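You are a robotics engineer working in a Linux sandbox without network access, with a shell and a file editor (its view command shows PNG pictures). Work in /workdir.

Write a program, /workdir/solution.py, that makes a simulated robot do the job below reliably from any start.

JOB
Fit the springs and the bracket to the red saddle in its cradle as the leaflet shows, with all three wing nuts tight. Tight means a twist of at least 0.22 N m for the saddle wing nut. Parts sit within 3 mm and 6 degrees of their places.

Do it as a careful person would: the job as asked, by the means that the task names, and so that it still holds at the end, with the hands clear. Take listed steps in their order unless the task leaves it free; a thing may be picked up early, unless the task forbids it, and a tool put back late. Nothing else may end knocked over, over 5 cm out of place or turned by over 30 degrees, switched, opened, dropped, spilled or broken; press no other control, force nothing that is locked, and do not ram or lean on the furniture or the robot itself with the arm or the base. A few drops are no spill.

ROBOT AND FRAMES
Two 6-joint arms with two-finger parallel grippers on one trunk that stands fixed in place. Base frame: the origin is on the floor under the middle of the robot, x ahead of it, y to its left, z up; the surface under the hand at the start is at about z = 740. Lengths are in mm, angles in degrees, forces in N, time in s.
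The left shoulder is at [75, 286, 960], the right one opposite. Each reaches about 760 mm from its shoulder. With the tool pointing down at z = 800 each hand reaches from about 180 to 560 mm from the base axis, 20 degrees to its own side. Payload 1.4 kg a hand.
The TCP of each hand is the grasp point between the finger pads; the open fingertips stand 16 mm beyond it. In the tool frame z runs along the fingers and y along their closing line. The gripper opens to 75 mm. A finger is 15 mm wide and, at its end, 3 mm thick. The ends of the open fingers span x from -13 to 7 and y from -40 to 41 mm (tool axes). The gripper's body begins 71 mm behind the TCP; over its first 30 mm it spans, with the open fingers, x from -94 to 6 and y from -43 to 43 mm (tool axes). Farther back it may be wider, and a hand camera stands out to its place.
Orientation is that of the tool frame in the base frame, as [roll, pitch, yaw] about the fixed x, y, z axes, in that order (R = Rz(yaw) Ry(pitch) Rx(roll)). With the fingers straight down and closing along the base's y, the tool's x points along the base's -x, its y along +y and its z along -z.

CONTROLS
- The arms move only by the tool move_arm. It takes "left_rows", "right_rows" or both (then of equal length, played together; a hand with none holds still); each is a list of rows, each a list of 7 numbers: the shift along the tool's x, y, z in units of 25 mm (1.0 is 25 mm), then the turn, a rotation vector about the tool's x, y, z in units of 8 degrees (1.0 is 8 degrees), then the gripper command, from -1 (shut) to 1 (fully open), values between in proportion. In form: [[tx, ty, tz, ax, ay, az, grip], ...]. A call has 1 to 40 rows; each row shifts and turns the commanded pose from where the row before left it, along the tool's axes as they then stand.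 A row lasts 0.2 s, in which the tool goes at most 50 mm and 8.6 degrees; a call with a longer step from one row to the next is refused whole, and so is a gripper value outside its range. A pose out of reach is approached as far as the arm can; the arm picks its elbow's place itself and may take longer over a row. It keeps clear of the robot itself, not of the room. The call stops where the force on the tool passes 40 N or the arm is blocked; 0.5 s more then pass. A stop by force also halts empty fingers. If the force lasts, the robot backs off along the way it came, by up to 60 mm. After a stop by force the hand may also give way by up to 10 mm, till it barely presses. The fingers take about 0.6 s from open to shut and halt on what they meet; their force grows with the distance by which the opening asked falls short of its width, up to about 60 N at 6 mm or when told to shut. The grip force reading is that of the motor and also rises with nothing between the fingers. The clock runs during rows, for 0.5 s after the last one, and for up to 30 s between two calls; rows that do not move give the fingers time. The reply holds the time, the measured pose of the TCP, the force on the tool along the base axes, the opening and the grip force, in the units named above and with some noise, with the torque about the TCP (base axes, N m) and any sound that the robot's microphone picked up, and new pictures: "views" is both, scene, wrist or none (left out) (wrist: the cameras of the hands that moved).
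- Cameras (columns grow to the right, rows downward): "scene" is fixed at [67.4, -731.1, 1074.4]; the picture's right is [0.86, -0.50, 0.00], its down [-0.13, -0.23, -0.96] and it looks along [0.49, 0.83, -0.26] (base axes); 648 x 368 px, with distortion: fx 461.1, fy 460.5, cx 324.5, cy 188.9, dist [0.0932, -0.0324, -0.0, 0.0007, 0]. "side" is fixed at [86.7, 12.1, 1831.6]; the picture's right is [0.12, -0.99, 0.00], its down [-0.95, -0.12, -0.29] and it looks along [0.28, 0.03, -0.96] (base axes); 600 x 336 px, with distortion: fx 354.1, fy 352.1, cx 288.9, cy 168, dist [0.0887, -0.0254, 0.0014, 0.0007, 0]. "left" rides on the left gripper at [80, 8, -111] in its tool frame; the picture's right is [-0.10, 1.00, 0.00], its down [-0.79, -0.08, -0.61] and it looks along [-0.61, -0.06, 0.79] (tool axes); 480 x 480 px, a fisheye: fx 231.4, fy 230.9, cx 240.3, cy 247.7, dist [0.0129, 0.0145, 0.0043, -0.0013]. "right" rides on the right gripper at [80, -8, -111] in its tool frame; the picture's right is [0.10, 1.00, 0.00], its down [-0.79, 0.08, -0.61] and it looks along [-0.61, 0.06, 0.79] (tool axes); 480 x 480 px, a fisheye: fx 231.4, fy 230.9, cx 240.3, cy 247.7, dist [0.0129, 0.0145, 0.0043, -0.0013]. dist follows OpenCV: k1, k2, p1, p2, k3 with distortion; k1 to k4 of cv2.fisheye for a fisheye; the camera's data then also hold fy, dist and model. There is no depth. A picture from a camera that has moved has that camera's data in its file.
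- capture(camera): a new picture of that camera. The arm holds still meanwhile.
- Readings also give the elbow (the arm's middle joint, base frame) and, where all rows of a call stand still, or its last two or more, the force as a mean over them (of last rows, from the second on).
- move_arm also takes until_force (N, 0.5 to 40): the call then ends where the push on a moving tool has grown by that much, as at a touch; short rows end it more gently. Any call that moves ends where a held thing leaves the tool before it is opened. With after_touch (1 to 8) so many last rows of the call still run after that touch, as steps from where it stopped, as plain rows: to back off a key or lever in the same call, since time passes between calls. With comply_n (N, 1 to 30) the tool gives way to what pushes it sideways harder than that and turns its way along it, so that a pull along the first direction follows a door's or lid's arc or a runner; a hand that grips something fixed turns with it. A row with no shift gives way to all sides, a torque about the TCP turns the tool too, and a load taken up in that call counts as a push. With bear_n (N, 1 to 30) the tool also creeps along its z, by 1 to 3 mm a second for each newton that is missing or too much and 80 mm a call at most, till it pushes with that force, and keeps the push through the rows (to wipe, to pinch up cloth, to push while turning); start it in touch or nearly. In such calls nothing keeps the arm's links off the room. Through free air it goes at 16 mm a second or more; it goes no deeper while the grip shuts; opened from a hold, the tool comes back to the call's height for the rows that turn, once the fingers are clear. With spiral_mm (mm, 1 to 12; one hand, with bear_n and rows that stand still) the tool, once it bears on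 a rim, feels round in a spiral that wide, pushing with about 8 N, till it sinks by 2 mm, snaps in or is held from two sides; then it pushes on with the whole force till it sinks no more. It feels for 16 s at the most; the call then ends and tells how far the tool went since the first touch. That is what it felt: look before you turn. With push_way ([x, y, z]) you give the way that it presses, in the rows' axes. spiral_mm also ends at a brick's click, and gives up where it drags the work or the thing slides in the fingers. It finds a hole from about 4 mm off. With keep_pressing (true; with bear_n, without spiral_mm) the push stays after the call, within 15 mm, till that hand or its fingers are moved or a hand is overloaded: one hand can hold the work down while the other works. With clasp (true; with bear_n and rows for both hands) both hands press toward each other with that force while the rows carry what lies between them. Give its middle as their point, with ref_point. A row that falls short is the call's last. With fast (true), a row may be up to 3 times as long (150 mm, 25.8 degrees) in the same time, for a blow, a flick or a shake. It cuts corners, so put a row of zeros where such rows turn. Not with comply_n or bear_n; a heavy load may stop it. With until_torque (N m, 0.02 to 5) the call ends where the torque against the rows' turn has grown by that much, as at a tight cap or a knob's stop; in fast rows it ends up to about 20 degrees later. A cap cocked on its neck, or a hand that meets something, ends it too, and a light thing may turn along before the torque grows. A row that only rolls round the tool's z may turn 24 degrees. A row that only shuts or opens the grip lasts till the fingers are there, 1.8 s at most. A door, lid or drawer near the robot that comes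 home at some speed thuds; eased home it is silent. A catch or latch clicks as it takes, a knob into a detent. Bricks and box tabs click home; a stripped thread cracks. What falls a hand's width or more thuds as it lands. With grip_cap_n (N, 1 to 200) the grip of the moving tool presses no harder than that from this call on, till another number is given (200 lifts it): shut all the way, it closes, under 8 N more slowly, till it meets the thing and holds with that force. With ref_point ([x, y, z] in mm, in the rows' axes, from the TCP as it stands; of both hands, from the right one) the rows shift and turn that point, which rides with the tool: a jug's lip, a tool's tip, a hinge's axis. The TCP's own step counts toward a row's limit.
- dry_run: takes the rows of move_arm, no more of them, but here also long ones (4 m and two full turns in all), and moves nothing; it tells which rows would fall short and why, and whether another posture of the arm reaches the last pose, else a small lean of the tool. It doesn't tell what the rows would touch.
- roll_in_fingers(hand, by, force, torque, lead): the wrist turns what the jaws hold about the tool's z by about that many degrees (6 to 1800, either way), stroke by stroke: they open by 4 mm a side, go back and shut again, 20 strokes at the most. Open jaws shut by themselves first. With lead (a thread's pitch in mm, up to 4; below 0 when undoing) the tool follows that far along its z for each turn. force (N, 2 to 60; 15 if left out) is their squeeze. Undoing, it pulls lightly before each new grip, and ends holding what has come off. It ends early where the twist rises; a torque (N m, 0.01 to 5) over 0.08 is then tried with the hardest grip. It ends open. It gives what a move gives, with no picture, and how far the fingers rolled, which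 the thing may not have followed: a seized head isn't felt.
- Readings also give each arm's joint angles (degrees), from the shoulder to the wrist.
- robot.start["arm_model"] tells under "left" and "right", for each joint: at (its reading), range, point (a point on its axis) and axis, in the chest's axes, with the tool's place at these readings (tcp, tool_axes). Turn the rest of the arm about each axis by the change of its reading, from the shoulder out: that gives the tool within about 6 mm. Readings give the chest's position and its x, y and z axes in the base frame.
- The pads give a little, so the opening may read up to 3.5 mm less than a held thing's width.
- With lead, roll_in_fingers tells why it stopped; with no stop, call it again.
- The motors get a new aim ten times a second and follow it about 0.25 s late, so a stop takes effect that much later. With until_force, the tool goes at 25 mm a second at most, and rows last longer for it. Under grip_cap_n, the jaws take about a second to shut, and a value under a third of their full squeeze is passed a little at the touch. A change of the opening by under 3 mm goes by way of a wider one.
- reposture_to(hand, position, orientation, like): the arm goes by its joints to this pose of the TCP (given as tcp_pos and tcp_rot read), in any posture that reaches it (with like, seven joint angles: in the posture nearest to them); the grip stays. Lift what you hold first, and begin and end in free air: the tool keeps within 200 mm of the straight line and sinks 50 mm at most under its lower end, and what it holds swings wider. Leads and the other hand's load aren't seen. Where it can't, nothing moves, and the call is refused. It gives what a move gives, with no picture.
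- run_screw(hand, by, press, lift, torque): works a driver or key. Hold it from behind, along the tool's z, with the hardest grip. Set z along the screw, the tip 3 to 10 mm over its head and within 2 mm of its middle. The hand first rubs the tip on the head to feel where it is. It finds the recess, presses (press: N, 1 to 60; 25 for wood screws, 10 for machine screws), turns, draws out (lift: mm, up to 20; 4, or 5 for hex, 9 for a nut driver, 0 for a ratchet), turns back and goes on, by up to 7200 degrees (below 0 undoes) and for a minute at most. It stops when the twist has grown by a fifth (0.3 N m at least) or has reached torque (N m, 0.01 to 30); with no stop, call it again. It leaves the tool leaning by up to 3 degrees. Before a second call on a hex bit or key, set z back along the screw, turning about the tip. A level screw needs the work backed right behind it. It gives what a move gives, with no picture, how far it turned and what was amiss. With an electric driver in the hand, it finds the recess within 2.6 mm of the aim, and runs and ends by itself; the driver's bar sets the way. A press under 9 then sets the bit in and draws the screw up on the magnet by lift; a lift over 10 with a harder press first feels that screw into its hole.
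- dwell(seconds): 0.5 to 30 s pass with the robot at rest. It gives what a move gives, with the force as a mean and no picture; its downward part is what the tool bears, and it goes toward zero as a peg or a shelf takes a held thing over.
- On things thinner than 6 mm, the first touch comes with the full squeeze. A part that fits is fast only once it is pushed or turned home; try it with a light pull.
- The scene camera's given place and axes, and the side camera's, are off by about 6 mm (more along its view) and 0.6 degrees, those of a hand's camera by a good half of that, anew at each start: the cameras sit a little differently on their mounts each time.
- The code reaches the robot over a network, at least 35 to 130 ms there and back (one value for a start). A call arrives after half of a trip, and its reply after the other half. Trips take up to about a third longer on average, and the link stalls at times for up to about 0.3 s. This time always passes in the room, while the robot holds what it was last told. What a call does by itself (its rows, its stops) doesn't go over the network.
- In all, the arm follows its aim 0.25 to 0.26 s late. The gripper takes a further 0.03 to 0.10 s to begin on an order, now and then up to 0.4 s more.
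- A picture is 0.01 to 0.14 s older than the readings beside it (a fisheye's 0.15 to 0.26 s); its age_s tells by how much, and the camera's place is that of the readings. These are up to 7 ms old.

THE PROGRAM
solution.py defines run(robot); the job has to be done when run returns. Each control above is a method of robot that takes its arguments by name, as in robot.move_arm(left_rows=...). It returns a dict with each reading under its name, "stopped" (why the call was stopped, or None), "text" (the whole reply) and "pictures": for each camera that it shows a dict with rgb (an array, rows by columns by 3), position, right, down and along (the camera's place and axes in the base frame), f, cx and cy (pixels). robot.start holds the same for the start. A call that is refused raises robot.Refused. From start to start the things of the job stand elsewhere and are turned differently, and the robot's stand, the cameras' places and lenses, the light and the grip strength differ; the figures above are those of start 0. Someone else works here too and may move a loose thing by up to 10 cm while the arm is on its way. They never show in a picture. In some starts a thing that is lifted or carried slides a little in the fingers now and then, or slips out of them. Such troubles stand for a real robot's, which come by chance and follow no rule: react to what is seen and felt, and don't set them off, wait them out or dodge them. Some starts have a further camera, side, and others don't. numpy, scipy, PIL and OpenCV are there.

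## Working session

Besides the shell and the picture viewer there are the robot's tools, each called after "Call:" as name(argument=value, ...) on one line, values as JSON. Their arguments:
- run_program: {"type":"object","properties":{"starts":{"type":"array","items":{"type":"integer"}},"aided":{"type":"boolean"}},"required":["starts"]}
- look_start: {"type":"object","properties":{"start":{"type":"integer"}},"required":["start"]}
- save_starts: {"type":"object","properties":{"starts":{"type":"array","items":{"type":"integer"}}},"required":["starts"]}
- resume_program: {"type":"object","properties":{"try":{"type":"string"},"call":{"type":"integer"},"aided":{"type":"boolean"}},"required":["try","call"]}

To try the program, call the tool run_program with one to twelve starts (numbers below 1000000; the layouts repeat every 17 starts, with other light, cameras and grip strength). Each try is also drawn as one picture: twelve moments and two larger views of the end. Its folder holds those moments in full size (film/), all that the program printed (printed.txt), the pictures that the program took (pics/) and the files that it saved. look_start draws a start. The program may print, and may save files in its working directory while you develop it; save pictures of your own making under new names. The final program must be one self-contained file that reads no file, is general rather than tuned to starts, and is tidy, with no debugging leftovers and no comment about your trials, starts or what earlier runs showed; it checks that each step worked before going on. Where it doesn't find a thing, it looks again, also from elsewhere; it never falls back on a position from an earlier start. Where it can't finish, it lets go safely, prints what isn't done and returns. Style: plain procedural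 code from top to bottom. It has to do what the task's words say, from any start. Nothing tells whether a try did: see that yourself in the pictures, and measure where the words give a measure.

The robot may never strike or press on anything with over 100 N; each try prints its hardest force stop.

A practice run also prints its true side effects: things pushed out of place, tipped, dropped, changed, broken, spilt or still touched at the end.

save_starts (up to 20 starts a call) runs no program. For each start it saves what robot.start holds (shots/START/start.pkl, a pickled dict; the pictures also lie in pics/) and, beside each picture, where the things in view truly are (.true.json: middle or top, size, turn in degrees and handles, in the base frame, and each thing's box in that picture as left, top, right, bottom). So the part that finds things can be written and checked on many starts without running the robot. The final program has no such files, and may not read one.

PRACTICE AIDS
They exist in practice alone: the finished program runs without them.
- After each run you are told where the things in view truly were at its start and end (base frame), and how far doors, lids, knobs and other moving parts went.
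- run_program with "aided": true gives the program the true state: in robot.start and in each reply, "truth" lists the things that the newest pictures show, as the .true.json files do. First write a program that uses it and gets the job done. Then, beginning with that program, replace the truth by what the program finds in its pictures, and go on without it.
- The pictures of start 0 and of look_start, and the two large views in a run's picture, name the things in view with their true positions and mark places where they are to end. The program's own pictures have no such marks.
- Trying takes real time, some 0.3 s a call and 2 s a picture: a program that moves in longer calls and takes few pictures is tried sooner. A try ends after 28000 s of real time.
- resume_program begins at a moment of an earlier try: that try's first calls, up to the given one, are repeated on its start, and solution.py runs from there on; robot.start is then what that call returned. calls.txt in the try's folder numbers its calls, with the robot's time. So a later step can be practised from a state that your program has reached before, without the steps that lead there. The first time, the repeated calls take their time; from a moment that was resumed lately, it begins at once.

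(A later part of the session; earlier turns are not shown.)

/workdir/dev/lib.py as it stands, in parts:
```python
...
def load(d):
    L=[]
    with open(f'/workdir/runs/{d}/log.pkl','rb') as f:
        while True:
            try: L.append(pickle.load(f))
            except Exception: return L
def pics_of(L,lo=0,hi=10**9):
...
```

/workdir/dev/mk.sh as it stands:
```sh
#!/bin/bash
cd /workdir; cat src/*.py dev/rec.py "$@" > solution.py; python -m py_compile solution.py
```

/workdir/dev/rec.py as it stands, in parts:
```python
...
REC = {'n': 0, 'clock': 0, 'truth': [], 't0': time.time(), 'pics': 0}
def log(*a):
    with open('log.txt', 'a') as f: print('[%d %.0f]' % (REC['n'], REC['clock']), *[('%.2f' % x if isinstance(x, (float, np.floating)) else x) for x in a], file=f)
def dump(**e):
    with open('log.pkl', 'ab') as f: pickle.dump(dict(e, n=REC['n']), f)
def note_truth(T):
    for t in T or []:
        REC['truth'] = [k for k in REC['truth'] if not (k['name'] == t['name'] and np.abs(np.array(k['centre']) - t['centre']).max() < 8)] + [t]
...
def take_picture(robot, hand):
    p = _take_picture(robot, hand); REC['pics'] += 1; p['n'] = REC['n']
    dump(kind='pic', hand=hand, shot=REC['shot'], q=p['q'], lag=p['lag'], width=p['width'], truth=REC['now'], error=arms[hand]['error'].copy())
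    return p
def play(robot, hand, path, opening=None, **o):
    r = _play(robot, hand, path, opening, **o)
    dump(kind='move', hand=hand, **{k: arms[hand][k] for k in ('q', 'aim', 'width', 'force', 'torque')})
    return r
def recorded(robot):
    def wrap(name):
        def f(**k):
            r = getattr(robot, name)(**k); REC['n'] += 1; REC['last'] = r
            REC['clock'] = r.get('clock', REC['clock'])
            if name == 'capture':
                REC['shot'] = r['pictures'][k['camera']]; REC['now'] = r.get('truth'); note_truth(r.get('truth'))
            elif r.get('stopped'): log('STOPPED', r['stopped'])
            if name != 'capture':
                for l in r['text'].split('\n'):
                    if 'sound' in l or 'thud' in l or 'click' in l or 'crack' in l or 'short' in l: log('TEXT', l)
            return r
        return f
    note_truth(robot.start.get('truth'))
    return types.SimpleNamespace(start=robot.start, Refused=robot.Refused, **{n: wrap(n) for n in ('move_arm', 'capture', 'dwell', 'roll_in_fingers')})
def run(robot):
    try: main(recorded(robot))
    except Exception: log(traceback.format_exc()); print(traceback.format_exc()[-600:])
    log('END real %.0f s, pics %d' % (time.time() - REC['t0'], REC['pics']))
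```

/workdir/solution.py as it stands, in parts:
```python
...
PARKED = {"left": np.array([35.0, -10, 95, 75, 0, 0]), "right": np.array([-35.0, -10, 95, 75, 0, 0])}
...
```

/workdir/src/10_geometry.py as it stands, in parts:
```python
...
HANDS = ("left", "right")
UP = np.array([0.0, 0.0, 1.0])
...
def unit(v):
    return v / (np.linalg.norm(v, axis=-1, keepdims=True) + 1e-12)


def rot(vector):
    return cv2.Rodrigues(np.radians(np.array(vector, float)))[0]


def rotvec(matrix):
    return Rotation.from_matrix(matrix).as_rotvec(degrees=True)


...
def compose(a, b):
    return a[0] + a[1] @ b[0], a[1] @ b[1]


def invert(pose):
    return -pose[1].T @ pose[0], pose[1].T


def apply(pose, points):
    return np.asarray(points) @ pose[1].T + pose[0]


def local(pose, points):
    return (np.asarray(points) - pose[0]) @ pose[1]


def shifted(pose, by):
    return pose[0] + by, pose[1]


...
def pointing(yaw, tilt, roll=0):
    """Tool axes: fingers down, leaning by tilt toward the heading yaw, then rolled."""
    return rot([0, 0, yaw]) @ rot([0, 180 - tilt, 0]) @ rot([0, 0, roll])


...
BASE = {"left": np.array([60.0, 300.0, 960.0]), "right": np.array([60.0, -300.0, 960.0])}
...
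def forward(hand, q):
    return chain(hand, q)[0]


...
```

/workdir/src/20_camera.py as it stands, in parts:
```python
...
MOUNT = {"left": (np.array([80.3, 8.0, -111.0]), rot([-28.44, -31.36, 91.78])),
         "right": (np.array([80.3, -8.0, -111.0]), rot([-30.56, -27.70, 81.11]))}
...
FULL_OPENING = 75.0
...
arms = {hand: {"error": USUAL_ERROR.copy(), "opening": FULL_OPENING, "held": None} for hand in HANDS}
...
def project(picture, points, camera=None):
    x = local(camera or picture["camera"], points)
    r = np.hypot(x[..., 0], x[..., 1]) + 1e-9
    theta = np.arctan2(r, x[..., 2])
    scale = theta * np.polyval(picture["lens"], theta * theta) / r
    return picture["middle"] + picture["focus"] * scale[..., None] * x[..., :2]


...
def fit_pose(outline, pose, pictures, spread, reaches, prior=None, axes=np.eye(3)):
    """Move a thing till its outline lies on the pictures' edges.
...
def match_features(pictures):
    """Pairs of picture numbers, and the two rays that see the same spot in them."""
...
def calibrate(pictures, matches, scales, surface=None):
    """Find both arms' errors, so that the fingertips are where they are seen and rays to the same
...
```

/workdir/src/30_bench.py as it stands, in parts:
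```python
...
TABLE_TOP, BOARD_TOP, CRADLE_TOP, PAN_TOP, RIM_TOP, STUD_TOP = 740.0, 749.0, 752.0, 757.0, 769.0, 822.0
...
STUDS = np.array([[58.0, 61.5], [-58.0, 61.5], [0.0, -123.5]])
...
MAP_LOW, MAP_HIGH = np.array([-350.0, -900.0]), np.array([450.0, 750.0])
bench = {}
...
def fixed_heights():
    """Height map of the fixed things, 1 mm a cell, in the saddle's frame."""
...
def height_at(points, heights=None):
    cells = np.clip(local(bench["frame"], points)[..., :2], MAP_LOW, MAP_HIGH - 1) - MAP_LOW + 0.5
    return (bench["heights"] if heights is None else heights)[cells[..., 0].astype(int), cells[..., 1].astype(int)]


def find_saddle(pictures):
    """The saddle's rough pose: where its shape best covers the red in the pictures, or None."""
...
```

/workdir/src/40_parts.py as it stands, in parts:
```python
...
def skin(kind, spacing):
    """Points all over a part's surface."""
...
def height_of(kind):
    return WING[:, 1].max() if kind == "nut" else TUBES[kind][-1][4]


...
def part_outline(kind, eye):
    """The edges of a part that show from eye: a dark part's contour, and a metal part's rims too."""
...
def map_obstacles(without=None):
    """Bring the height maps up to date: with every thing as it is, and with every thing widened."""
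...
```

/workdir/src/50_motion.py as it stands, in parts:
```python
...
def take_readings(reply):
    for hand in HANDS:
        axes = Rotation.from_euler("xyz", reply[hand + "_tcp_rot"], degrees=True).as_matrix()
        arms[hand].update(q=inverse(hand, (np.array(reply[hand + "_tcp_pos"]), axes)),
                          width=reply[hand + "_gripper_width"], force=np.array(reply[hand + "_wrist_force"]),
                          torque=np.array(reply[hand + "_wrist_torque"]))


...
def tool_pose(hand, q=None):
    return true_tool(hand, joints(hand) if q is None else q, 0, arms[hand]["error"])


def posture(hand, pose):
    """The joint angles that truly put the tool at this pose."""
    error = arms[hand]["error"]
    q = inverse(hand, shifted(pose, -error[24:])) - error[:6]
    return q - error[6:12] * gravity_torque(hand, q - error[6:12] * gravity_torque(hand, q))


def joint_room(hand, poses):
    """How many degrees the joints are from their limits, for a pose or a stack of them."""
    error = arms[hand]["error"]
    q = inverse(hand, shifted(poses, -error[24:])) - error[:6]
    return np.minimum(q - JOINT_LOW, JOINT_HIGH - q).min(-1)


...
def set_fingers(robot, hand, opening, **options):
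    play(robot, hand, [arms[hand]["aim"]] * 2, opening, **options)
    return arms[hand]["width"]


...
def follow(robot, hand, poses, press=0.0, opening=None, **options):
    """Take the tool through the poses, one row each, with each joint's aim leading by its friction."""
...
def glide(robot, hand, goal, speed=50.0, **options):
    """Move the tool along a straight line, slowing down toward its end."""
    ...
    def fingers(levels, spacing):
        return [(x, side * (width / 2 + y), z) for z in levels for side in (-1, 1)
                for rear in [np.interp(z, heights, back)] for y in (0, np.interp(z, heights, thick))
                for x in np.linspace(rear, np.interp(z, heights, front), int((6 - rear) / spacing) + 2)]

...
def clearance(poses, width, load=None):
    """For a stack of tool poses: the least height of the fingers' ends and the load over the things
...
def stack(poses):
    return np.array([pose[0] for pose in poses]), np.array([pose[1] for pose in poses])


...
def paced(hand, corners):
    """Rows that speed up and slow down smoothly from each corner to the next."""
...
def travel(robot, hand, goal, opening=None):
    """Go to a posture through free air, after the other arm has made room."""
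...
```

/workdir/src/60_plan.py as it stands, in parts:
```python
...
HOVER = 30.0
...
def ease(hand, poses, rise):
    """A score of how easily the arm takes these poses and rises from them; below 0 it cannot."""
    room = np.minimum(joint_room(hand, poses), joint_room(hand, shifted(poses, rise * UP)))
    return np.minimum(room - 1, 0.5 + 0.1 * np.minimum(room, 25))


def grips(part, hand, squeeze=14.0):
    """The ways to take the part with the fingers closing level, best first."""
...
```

```bash
cd /workdir && cat >> src/60_plan.py <<'E'
def placings(hand, grip, target, opening, rise, yaws=np.arange(0, 360, 5.0)):
    """(score, the part's pose) of each way to bring a held part to the target, turned about the vertical."""
    targets = [(target[0], rot(yaw * UP) @ target[1]) for yaw in yaws]
    poses = stack([compose(pose, invert(grip)) for pose in targets])
    easy = ease(hand, poses, rise)
    if easy.max() <= 0:
        return []
    ends, rest = clearance(poses, opening)
    score = easy + 0.1 * np.minimum(rest, 20)
    return sorted([(score[i], targets[i]) for i in np.flatnonzero((easy > 0) & (ends > -3) & (rest > 3))],
                  key=lambda way: -way[0])


def stud_pose(stud, z=STUD_TOP):
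    return apply(bench["saddle"], [*STUDS[stud], z]), bench["saddle"][1]


E
cat > src/70_survey.py <<'E'
# ---------------------------------------------------------------- looking round
# Postures of the left arm that look down from high up; the right arm mirrors them.
HIGH_VIEWS = np.array([[-50.0, 20, 85, 60, 0, 0], [-55, 27, 80, 62, -20, 60], [-15, 25, 78, 55, 20, -60],
                       [-10, 10, 95, 60, 0, 0]])
# Closer views, as (x and y in the saddle's frame, distance, tilt, lean to the side, roll).
CLOSE_VIEWS = {"right": [(-90, -450, 190, 0, 0, 0), (40, -470, 200, 10, 15, -50), (200, -400, 190, 20, 0, 0),
                         (220, -290, 190, 20, -10, 35), (60, -300, 170, 10, 0, 0), (0, -330, 190, 0, 20, 70),
                         (-110, -300, 170, 0, -15, -60), (-120, -160, 180, 10, 0, 0), (30, -190, 190, 20, -10, -30),
                         (0, -60, 220, 25, 10, 30)],
               "left": [(0, 330, 230, 0, 0, 0), (20, 300, 230, 15, -15, -60), (0, 80, 200, 0, 15, 60),
                        (40, 60, 190, 20, 0, 0), (-120, 40, 190, 0, -10, -40), (0, -60, 200, 5, -20, -60),
                        (-120, -130, 180, 0, 0, 0), (10, -150, 190, 20, 10, 40), (-70, -280, 190, 15, 0, 0),
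                        (50, -280, 200, 25, -10, -25)]}


def view_posture(hand, target, distance, tilt, side=0, roll=0):
    """The posture nearest to the wished view of the target, or None."""
    heading = np.degrees(np.arctan2(*(target - BASE[hand])[1::-1]))
    sight = rot([0, -15, 0]) @ UP
    costs, poses = [], []
    for more in range(-10, 51, 5):
        for share in (1, 0.5, 0):
            axes = rot(heading * UP) @ rot([side * share, 0, 0]) @ pointing(0, tilt + more, roll * share)
            for farther in range(0, 200, 15):
                costs.append(abs(more) / 10 + farther / 30 + 3 * (1 - share))
                poses.append((target - axes @ (MOUNT[hand][0] + sight * (distance + farther)), axes))
    poses = stack(poses)
    free = (joint_room(hand, poses) > 5) & (np.minimum(*clearance(poses, FULL_OPENING)) > 22)
    best = np.where(free, costs, np.inf).argmin()
    return posture(hand, (poses[0][best], poses[1][best])) if free.any() else None


def look_at(robot, hand, target, *view):
    """A list with the picture of the target from this view, empty if the arm can't take it."""
    goal = view_posture(hand, target, *view)
    if goal is None or not travel(robot, hand, goal, FULL_OPENING):
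        return []
    return [take_picture(robot, hand)]


def studs_outline(eye):
    outline = []
    for top in np.insert(STUDS, 2, STUD_TOP, axis=1):
        outline += [(points + top, *rest) for points, *rest in part_outline("stud", eye - top)]
    return outline


def place_bench(pictures):
    rough = find_saddle(pictures)
    if rough:
        pose, _ = fit_pose(saddle_outline, rough, pictures, [20, 20, 5, 1e-3, 1e-3, 5], [8, 4, 2, 1.5])
        bench["saddle"] = pose[0] * [1, 1, 0], pose[1]
        bench["frame"] = pose[0] * [1, 1, 0], np.eye(3)
    return rough


def survey(robot):
    """Look at the bench from many sides, calibrate the arms and find the saddle. Returns the pictures."""
    take_readings(robot.start)
    for arm in arms.values():
        arm["aim"] = arm["q"]
    pictures = []
    for hand, other, mirror in (("left", "right", 1), ("right", "left", [-1, 1, 1, 1, -1, -1])):
        play(robot, other, paced(other, [arms[other]["aim"], PARKED[other]]))
        for goal in HIGH_VIEWS * mirror:
            play(robot, hand, paced(hand, [arms[hand]["aim"], goal]))
            pictures.append(take_picture(robot, hand))
    bench["heights"] = fixed_heights()
    if not (calibrate(pictures, match_features(pictures), (10, 5, 2, 1)) and place_bench(pictures)):
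        return None
    map_obstacles()
    y = np.arange(MAP_LOW[1], MAP_HIGH[1])
    bench["near"] = bench["wide"] = np.maximum(bench["wide"], np.where((y < -430) | (y > 170), 815, 793))
    for hand, views in CLOSE_VIEWS.items():
        for x, y, *view in views:
            pictures += look_at(robot, hand, apply(bench["frame"], [x, y, TABLE_TOP]), *view)
    matches = match_features(pictures)
    calibrate(pictures, matches, (10, 5, 2, 1))
    place_bench(pictures)
    if not (calibrate(pictures, matches, (3, 1.5, 0.7, 0.4, 0.4), height_at) and place_bench(pictures)):
        return None
    near = [p for p in pictures if np.linalg.norm(p["camera"][0] - bench["frame"][0] - STUD_TOP * UP) < 330]
    bench["saddle"], _ = fit_pose(studs_outline, bench["saddle"], near, [3, 3, 1e-3, 1e-3, 1e-3, 1], [4, 3, 2, 1.5])
    map_obstacles()
    return pictures


E
cat > src/80_handle.py <<'E'
# ---------------------------------------------------------------- taking a part

def hidden_by(picture, points):
    """The picture without the region that these points span."""
    mask = picture["open"].copy()
    cv2.fillConvexPoly(mask, cv2.convexHull(np.int32(project(picture, points))), 0)
    return dict(picture, open=cv2.erode(mask, np.ones((3, 3))))


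def see_held(hand, picture):
    """Measure how the part sits in the fingers. Returns the share of its outline that shows."""
    held = arms[hand]["held"]
    pose = compose(picture["tool"], held["grip"])
    closing = picture["tool"][1][:, 1]
    axes = np.c_[unit(np.cross(closing, UP)), closing, UP]
    pose, support = fit_pose(partial(part_outline, held["kind"]), pose, [picture], [3, 1, 0.2, 1, 2, 2],
                             [6, 4, 2, 1.5], axes=axes)
    held["grip"] = compose(invert(picture["tool"]), pose)
    return support


def held_pose(hand):
    return compose(tool_pose(hand), arms[hand]["held"]["grip"])


def bring(robot, hand, pose, speed=50.0, **options):
    return glide(robot, hand, compose(pose, invert(arms[hand]["held"]["grip"])), speed, **options)


def take(robot, part, grip):
    hand, tool = grip["hand"], grip["tool"]
    if not travel(robot, hand, posture(hand, shifted(tool, (HOVER + 8) * UP)), grip["opening"]):
        return False
    for height in (14, 0):
        picture = take_picture(robot, hand)
        pose, support = fit_pose(partial(part_outline, part["kind"]), part["pose"], [picture],
                                 [3, 3, 1e-3, 1e-3, 1e-3, 1e-3], [6, 4, 2, 1.5])
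        log('take', part['kind'], pose[0] - part['pose'][0], support)
        tool, part["pose"] = shifted(tool, pose[0] - part["pose"][0]), pose
        glide(robot, hand, shifted(tool, height * UP), 30, press=2.0 * (grip["touch"] and not height))
        log('  at', height, local(tool, tool_pose(hand)[0] - height * UP), tool_pose(hand)[0][2] - tool[0][2], arms[hand]['force'])
    width = set_fingers(robot, hand, 0)
    log('  shut', width, grip['width'], local(tool, tool_pose(hand)[0]), arms[hand]['force'])
    hold = compose(invert(tool_pose(hand)), part["pose"])
    arms[hand]["held"] = {"kind": part["kind"], "grip": (hold[0] * [1, 0, 1], hold[1])}
    glide(robot, hand, shifted(tool, HOVER * UP))
    support = see_held(hand, take_picture(robot, hand))
    log('  held', arms[hand]['width'], support, arms[hand]['held']['grip'][0], hold[0], rotvec(arms[hand]['held']['grip'][1] @ hold[1].T))
    return arms[hand]["width"] > grip["width"] - 5


def see_stud(hand, picture, stud):
    held = arms[hand]["held"]
    if held:
        picture = hidden_by(picture, apply(compose(picture["tool"], held["grip"]), skin(held["kind"], 3)))
    return fit_pose(partial(part_outline, "stud"), stud_pose(stud), [picture], [3, 3, 1e-3, 1e-3, 1e-3, 1e-3], [6, 4, 2, 1.5])


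E
cat > dev/aid.py <<'E'
KIND={'rubber pad':'pad','coil spring':'spring','nose spacer':'spacer','spring cup':'cup','saddle bracket':'bracket','saddle washer':'washer','saddle wing nut':'nut','pedal block':'block'}
def truth_parts(T,P=None):
    out=[]
    for t in T:
        if t['name'] in KIND:
            k=KIND[t['name']];R=rot([0,0,t['yaw']+(90 if k=='bracket' else 0)])@rot([t['tilt'],0,0]);c=np.array(t['centre'],float)
            pose=(c-R@[0,-22.5*(k=='bracket'),height_of(k)/2],R)
            if t['tilt']<3:
                z=height_at(pose[0]);pose[0][2]=z if abs(z-pose[0][2])<2 else t['foot_top_z'][0]
                if P:
                    Q=sorted(P,key=lambda p:np.linalg.norm(p['camera'][0]-c))[:7]
                    pose,_=fit_pose(partial(part_outline,k),pose,Q,[3,3,.001,.001,.001,5],[4,2,1.5])
            out.append(dict(kind=k,pose=pose,tilt=t['tilt'],truth=t))
    return out
E
cat > dev/e2.py <<'E'
rng=np.random.default_rng(int(time.time()*1e6)%2**31)
def direct(kind,studs):
    best=None
    for part in parts:
        if part['kind']!=kind or part['tilt']>3: continue
        map_obstacles(part)
        for hand in HANDS:
            seen=set()
            for g in grips(part,hand):
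                if g['tilt'] in seen or abs(g['tilt'])>35 or (kind=='nut' and g['width']>20): continue
                seen.add(g['tilt']);hold=compose(invert(g['tool']),part['pose'])
                for st in studs:
                    W=placings(hand,hold,stud_pose(st,800),g['opening'],45)
                    sc=g['score']+W[0][0]-.1*abs(g['tilt']) if W else 0
                    if W and (best is None or sc>best[0]): best=(sc,part,g,st,W[0][1])
    return best
def state(tag,hand,top,**k):
    p=held_pose(hand);a=arms[hand]
    log(tag,p[0]-top[0],'tilt',rotvec(p[1]@top[1].T),'F',a['force'],'Tz',a['torque'][2],'lag',a['aim']-a['q'],'w',a['width'],*k.values())
    dump(kind='state',tag=tag,rel=p[0]-top[0],force=a['force'],torque=a['torque'],q=a['q'],aim=a['aim'],hand=hand,part=a['held']['kind'],**k)
    return p[0]-top[0]
def resync(robot,hand):
    a=arms[hand];q=a['q'].copy();p,R=forward(hand,q)
    r=robot.reposture_to(hand=hand,position=[float(v) for v in p],orientation=[float(v) for v in Rotation.from_matrix(R).as_euler('xyz',degrees=True)])
    take_readings(r);a['aim']=q;log('resync',q-a['q'],r['text'][:200].replace('\n','|'))
def main(robot):
    P=survey(robot);log('cal',bench['frame'][0],bench['saddle'][0],rotvec(bench['saddle'][1]))
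    dump(kind='cal',error={h:arms[h]['error'] for h in HANDS},frame=bench['frame'],saddle=bench['saddle'])
    T=[]
    for t in REC['truth'][::-1]:
        if sum(k['name']==t['name'] for k in T)<4: T.append(t)
    parts[:]=truth_parts(T,P);map_obstacles()
    for kind in ('pad','washer','nut'):
        b=direct(kind,[0,1,2])
        if not b: log('no plan',kind);continue
        _,part,g,st,target=b;hand=g['hand'];map_obstacles();log('PLAN',kind,hand,st,g['tilt'],g['touch'],part['pose'][0],part['truth']['centre'])
        ok=take(robot,part,g)
        parts[:]=[p for p in parts if p is not part];map_obstacles()
        if not ok: arms[hand]['held']=None;set_fingers(robot,hand,50);continue
        top=(stud_pose(st)[0],target[1])
        travel(robot,hand,posture(hand,compose(shifted(top,28*UP),invert(arms[hand]['held']['grip']))))
        for z in (22,18):
            bring(robot,hand,shifted(top,z*UP),25);pic=take_picture(robot,hand);g0=arms[hand]['held']['grip'][0];s1=see_held(hand,pic);S,s2=see_stud(hand,pic,st)
            log('stud',S[0]-stud_pose(st)[0],s2,'held',arms[hand]['held']['grip'][0]-g0,s1);top=(S[0],top[1])
            dump(kind='fit',held=dict(arms[hand]['held']),stud=S)
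        def rnd(r):
            a=rng.uniform(0,6.28);return r*np.array([np.cos(a),np.sin(a),0])
        def peck(o,press=2.):
            bring(robot,hand,shifted(top,o+3*UP),20);state('hover',hand,top,o=o)
            bring(robot,hand,shifted(top,o-4*UP),15,press=press);return state('peck',hand,top,o=o)
        def up():
            bring(robot,hand,shifted(top,10*UP),30);return state('up',hand,top)
        for r in (0,0,0,1,1,1.5,1.5,2,2,3)[:10 if kind!='nut' else 7]:
            peck(rnd(r));up()
        if kind!='nut':
            for k in range(5):
                o=rnd(3);d=peck(o)
                for amp in (2,4,6,9):
                    if d[2]<-2.5: break
                    t=np.arange(1,25)/24;a=2*np.pi*2*t;rr=amp*(.6+.4*t)
                    follow(robot,hand,[compose(shifted(top,o+[x,y,-4]),invert(arms[hand]['held']['grip'])) for x,y in zip(rr*np.cos(a),rr*np.sin(a))],press=[0,1,0,1,3][k])
                    d=state('wiggle',hand,top,amp=amp)
                up()
            for k in range(2):
                o=rnd(3);d=peck(o,0)
                play(robot,hand,[arms[hand]['aim']]*2,bear_n=4,spiral_mm=[5,10][k],push_way=[float(v) for v in -UP@tool_pose(hand)[1]]);arms[hand]['aim']=arms[hand]['q']
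                log(REC['last']['text'][:330].replace('\n','|'));state('spiral',hand,top);up();up();resync(robot,hand)
            for k in range(8):
                d=peck(rnd(min(k,2)*.7))
                if d[2]<-2.5: break
                up()
            bring(robot,hand,shifted(top,-35*UP),30);state('down',hand,top)
        else:
            d=peck(rnd(0),4);hold=invert(arms[hand]['held']['grip'])
            def span(sg):
                n=0
                while n<100 and joint_room(hand,compose((top[0],rot(sg*(n+5)*UP)@top[1]),hold))>2: n+=5
                return n
            a,b=span(1),span(-1);log('span',a,b)
            def turn(a,b,press):
                follow(robot,hand,[compose((top[0]-3*UP,rot(t*UP)@top[1]),hold) for t in np.linspace(a,b,int(abs(a-b)/4)+2)],press=press);state('turn',hand,top,to=b)
            turn(0,a,3)
            for x,y in zip(np.linspace(a,-b,5),np.linspace(a,-b,5)[1:]): turn(x,y,3)
            take_picture(robot,hand);top=(top[0],rot(-b*UP)@top[1])
            bring(robot,hand,shifted(top,3*UP),15);state('pull',hand,top)
            bring(robot,hand,shifted(top,-2*UP),15);state('back',hand,top)
        set_fingers(robot,hand,arms[hand]['width']+10);arms[hand]['held']=None;take_picture(robot,hand)
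        t=tool_pose(hand);glide(robot,hand,shifted(t,(870-t[0][2])*UP));take_picture(robot,hand)
        log('end',[(t['name'],t['centre'],t['tilt'],t['foot_top_z']) for t in REC['now'] if np.linalg.norm((t['centre']-top[0])[:2])<40])
E
sed -i "s/for n in ('move_arm', 'capture', 'dwell', 'roll_in_fingers')/for n in ('move_arm', 'capture', 'dwell', 'roll_in_fingers', 'reposture_to', 'dry_run')/" dev/rec.py
cat > dev/fake.py <<'E'
# crude offline stand-in to catch plain bugs: replays one picture, arm follows its aim exactly
import types
def fake_robot(run='006_start24'):
    L=load(run);shots={e['hand']:e['shot'] for e in L if e['kind']=='pic'}
    st={h:[forward(h,PARKED[h]),75.] for h in HANDS}
    def reply():
        r={'stopped':None,'text':'','clock':0}
        for h in HANDS:
            r.update({h+'_tcp_pos':st[h][0][0],h+'_tcp_rot':Rotation.from_matrix(st[h][0][1]).as_euler('xyz',degrees=True),h+'_gripper_width':max(st[h][1],31),h+'_wrist_force':[0,0,0],h+'_wrist_torque':[0,0,0],h+'_grip_force':0})
        return r
    def move_arm(**k):
        for h in HANDS:
            for row in k.get(h+'_rows',[]):
                row=np.array(row);assert np.isfinite(row).all();st[h]=[compose(st[h][0],(row[:3]*25,rot(row[3:6]*8))),(row[6]+1)*37.5]
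        return reply()
    def capture(camera): return {'pictures':{camera:shots[camera]},'truth':[]}
    return types.SimpleNamespace(start=reply(),Refused=KeyError,move_arm=move_arm,capture=capture,dwell=lambda **k:reply(),reposture_to=lambda **k:reply(),dry_run=lambda **k:reply(),roll_in_fingers=lambda **k:reply())
def fake_survey(robot,run='006_start24'):
    L=load(run);P=pics_of(L,0,59);take_readings(robot.start)
    for a in arms.values(): a['aim']=a['q']
    for p in P: note_truth(p['truth'])
    bench['saddle']=bench['frame'];map_obstacles();return P
E
cat > tmp/c.py <<'E'
exec(open('dev/lib.py').read())
for f in ('rec','aid','e2','fake'): exec(compile(open(f'dev/{f}.py').read(),f,'exec'))
os.chdir('/tmp');os.system('rm -f log.txt log.pkl');survey=fake_survey;run(fake_robot())
E
python tmp/c.py; grep -v -E "hover|peck| up |wiggle" /tmp/log.txt | cut -c1-220
```

```text
[0 0] cal [412.85 240.57   0.  ] [412.85 240.57   0.  ] [0. 0. 0.]
[0 0] PLAN pad left 0 0.00 True [426.45  12.09 749.  ] [429.0, 12.0, 755.0]
[2 0] take pad [0.07 0.1  0.  ] 0.06
[3 0]   at 14 [0.6  2.44 5.46] 8.54 [0 0 0]
[4 0] take pad [-0.01  0.01  0.  ] 0.00
[5 0]   at 0 [ 1.35  5.83 11.97] -11.97 [0 0 0]
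[6 0]   shut 31 32.00 [ 1.35  5.83 11.97] [0 0 0]
[8 0]   held 31 0.08 [-1.08  0.16  3.89] [-1.35 -5.93  3.89] [0.01 0.1  0.  ]
[11 0] stud [-1.26  2.79  0.  ] 0.16 held [0.45 0.26 0.01] 0.09
[13 0] stud [-0.69  1.65  0.  ] 0.18 held [-0.04  0.14  0.  ] 0.11
[61 0] 
[61 0] spiral [ 0.85  1.5  -7.93] tilt [-0.38  0.4  -0.04] F [0 0 0] Tz 0 lag [0. 0. 0. 0. 0. 0.] w 31
[64 0] resync [0. 0. 0. 0. 0. 0.] 
[67 0] 
[67 0] spiral [ 0.32  2.39 -7.94] tilt [-0.38  0.4  -0.07] F [0 0 0] Tz 0 lag [0. 0. 0. 0. 0. 0.] w 31
[70 0] resync [0. 0. 0. 0. 0. 0.] 
[73 0] down [ -2.33  -3.1  -39.69] tilt [-0.32  0.52  0.06] F [0 0 0] Tz 0 lag [-0. -0.  0.  0. -0.  0.] w 31
[77 0] end []
[77 0] PLAN washer left 0 0.00 True [321.15 -82.24 749.  ] [323.0, -82.0, 750.0]
[79 0] take washer [-0.92 -0.94 -0.  ] 0.19
[80 0]   at 14 [2.88 1.41 5.43] 8.57 [0 0 0]
[81 0] take washer [0.31 0.46 0.  ] 0.14
[82 0]   at 0 [-0.9   6.81 11.81] -11.81 [0 0 0]
[83 0]   shut 31 22.00 [-0.9   6.81 11.81] [0 0 0]
[85 0]   held 31 0.17 [ 0.06 -0.07  4.04] [ 0.88 -6.9   4.04] [0.01 0.08 0.  ]
[88 0] stud [-0.15 -2.01  0.  ] 0.26 held [-0.67 -0.14 -0.  ] 0.15
[90 0] stud [-0.58  2.75 -0.  ] 0.20 held [-0.75  0.05  0.  ] 0.17
[138 0] 
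[138 0] spiral [-0.64  1.77 -8.37] tilt [0.36 0.47 0.03] F [0 0 0] Tz 0 lag [0. 0. 0. 0. 0. 0.] w 31
[141 0] resync [0. 0. 0. 0. 0. 0.] 
[144 0] 
[144 0] spiral [-4.    2.3  -8.58] tilt [ 0.37  0.5  -0.26] F [0 0 0] Tz 0 lag [0. 0. 0. 0. 0. 0.] w 31
[147 0] resync [0. 0. 0. 0. 0. 0.] 
[150 0] down [ -2.9   -0.82 -39.61] tilt [0.34 0.52 0.06] F [0 0 0] Tz 0 lag [ 0. -0.  0. -0.  0.  0.] w 31
[154 0] end []
[154 0] PLAN nut left 0 0.00 True [273.86 -58.26 749.  ] [274.0, -58.0, 760.0]
[156 0] take nut [-0.38 -0.57  0.  ] 0.14
[157 0]   at 14 [ 1.95 -2.2   4.96] 9.04 [0 0 0]
[158 0] take nut [-0.37  1.35 -0.  ] 0.20
[159 0]   at 0 [ 4.6  -0.23 10.09] -10.09 [0 0 0]
[160 0]   shut 31 16.00 [ 4.6  -0.23 10.09] [0 0 0]
[162 0]   held 31 0.23 [-4.13 -0.61  5.85] [-4.68  0.29  5.85] [ 0.01  0.38 -0.33]
[165 0] stud [0.61 1.73 0.  ] 0.23 held [ 0.47 -0.07  0.01] 0.24
[167 0] stud [-0.02  0.63  0.  ] 0.14 held [ 0.01 -0.07  0.  ] 0.24
[190 0] span 35 100
[191 0] turn [-6.17  0.54 -9.59] tilt [ 1.06  0.94 35.13] F [0 0 0] Tz 0 lag [ 0. -0.  0.  0.  0.  0.] w 31 35
[192 0] turn [ -4.72   2.67 -12.67] tilt [0.28 1.52 1.18] F [0 0 0] Tz 0 lag [-0. -0.  0.  0.  0.  0.] w 31 1.25
[193 0] turn [ -2.75  -1.36 -12.56] tilt [ -0.17   1.1  -33.1 ] F [0 0 0] Tz 0 lag [-0. -0.  0.  0. -0.  0.] w 31 -32.50
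[194 0] turn [ -1.57  -2.2  -12.6 ] tilt [ -0.62   0.66 -66.85] F [0 0 0] Tz 0 lag [-0. -0.  0.  0.  0.  0.] w 31 -66.25
[195 0] turn [-2.89 -1.38 -8.54] tilt [  -0.4     0.51 -100.61] F [0 0 0] Tz 0 lag [-0. -0.  0.  0. -0.  0.] w 31 -100.00
[197 0] pull [1.87 1.04 8.  ] tilt [-0.25 -0.55  0.6 ] F [0 0 0] Tz 0 lag [-0. -0.  0.  0. -0.  0.] w 31
[198 0] back [-2.   -0.77 -6.94] tilt [ 0.33  0.54 -0.6 ] F [0 0 0] Tz 0 lag [-0. -0.  0.  0. -0.  0.] w 31
[202 0] end []
[202 0] END real 23 s, pics 22
```

```bash
cd /workdir && dev/mk.sh dev/aid.py dev/e2.py
```

```text
(no output)
```

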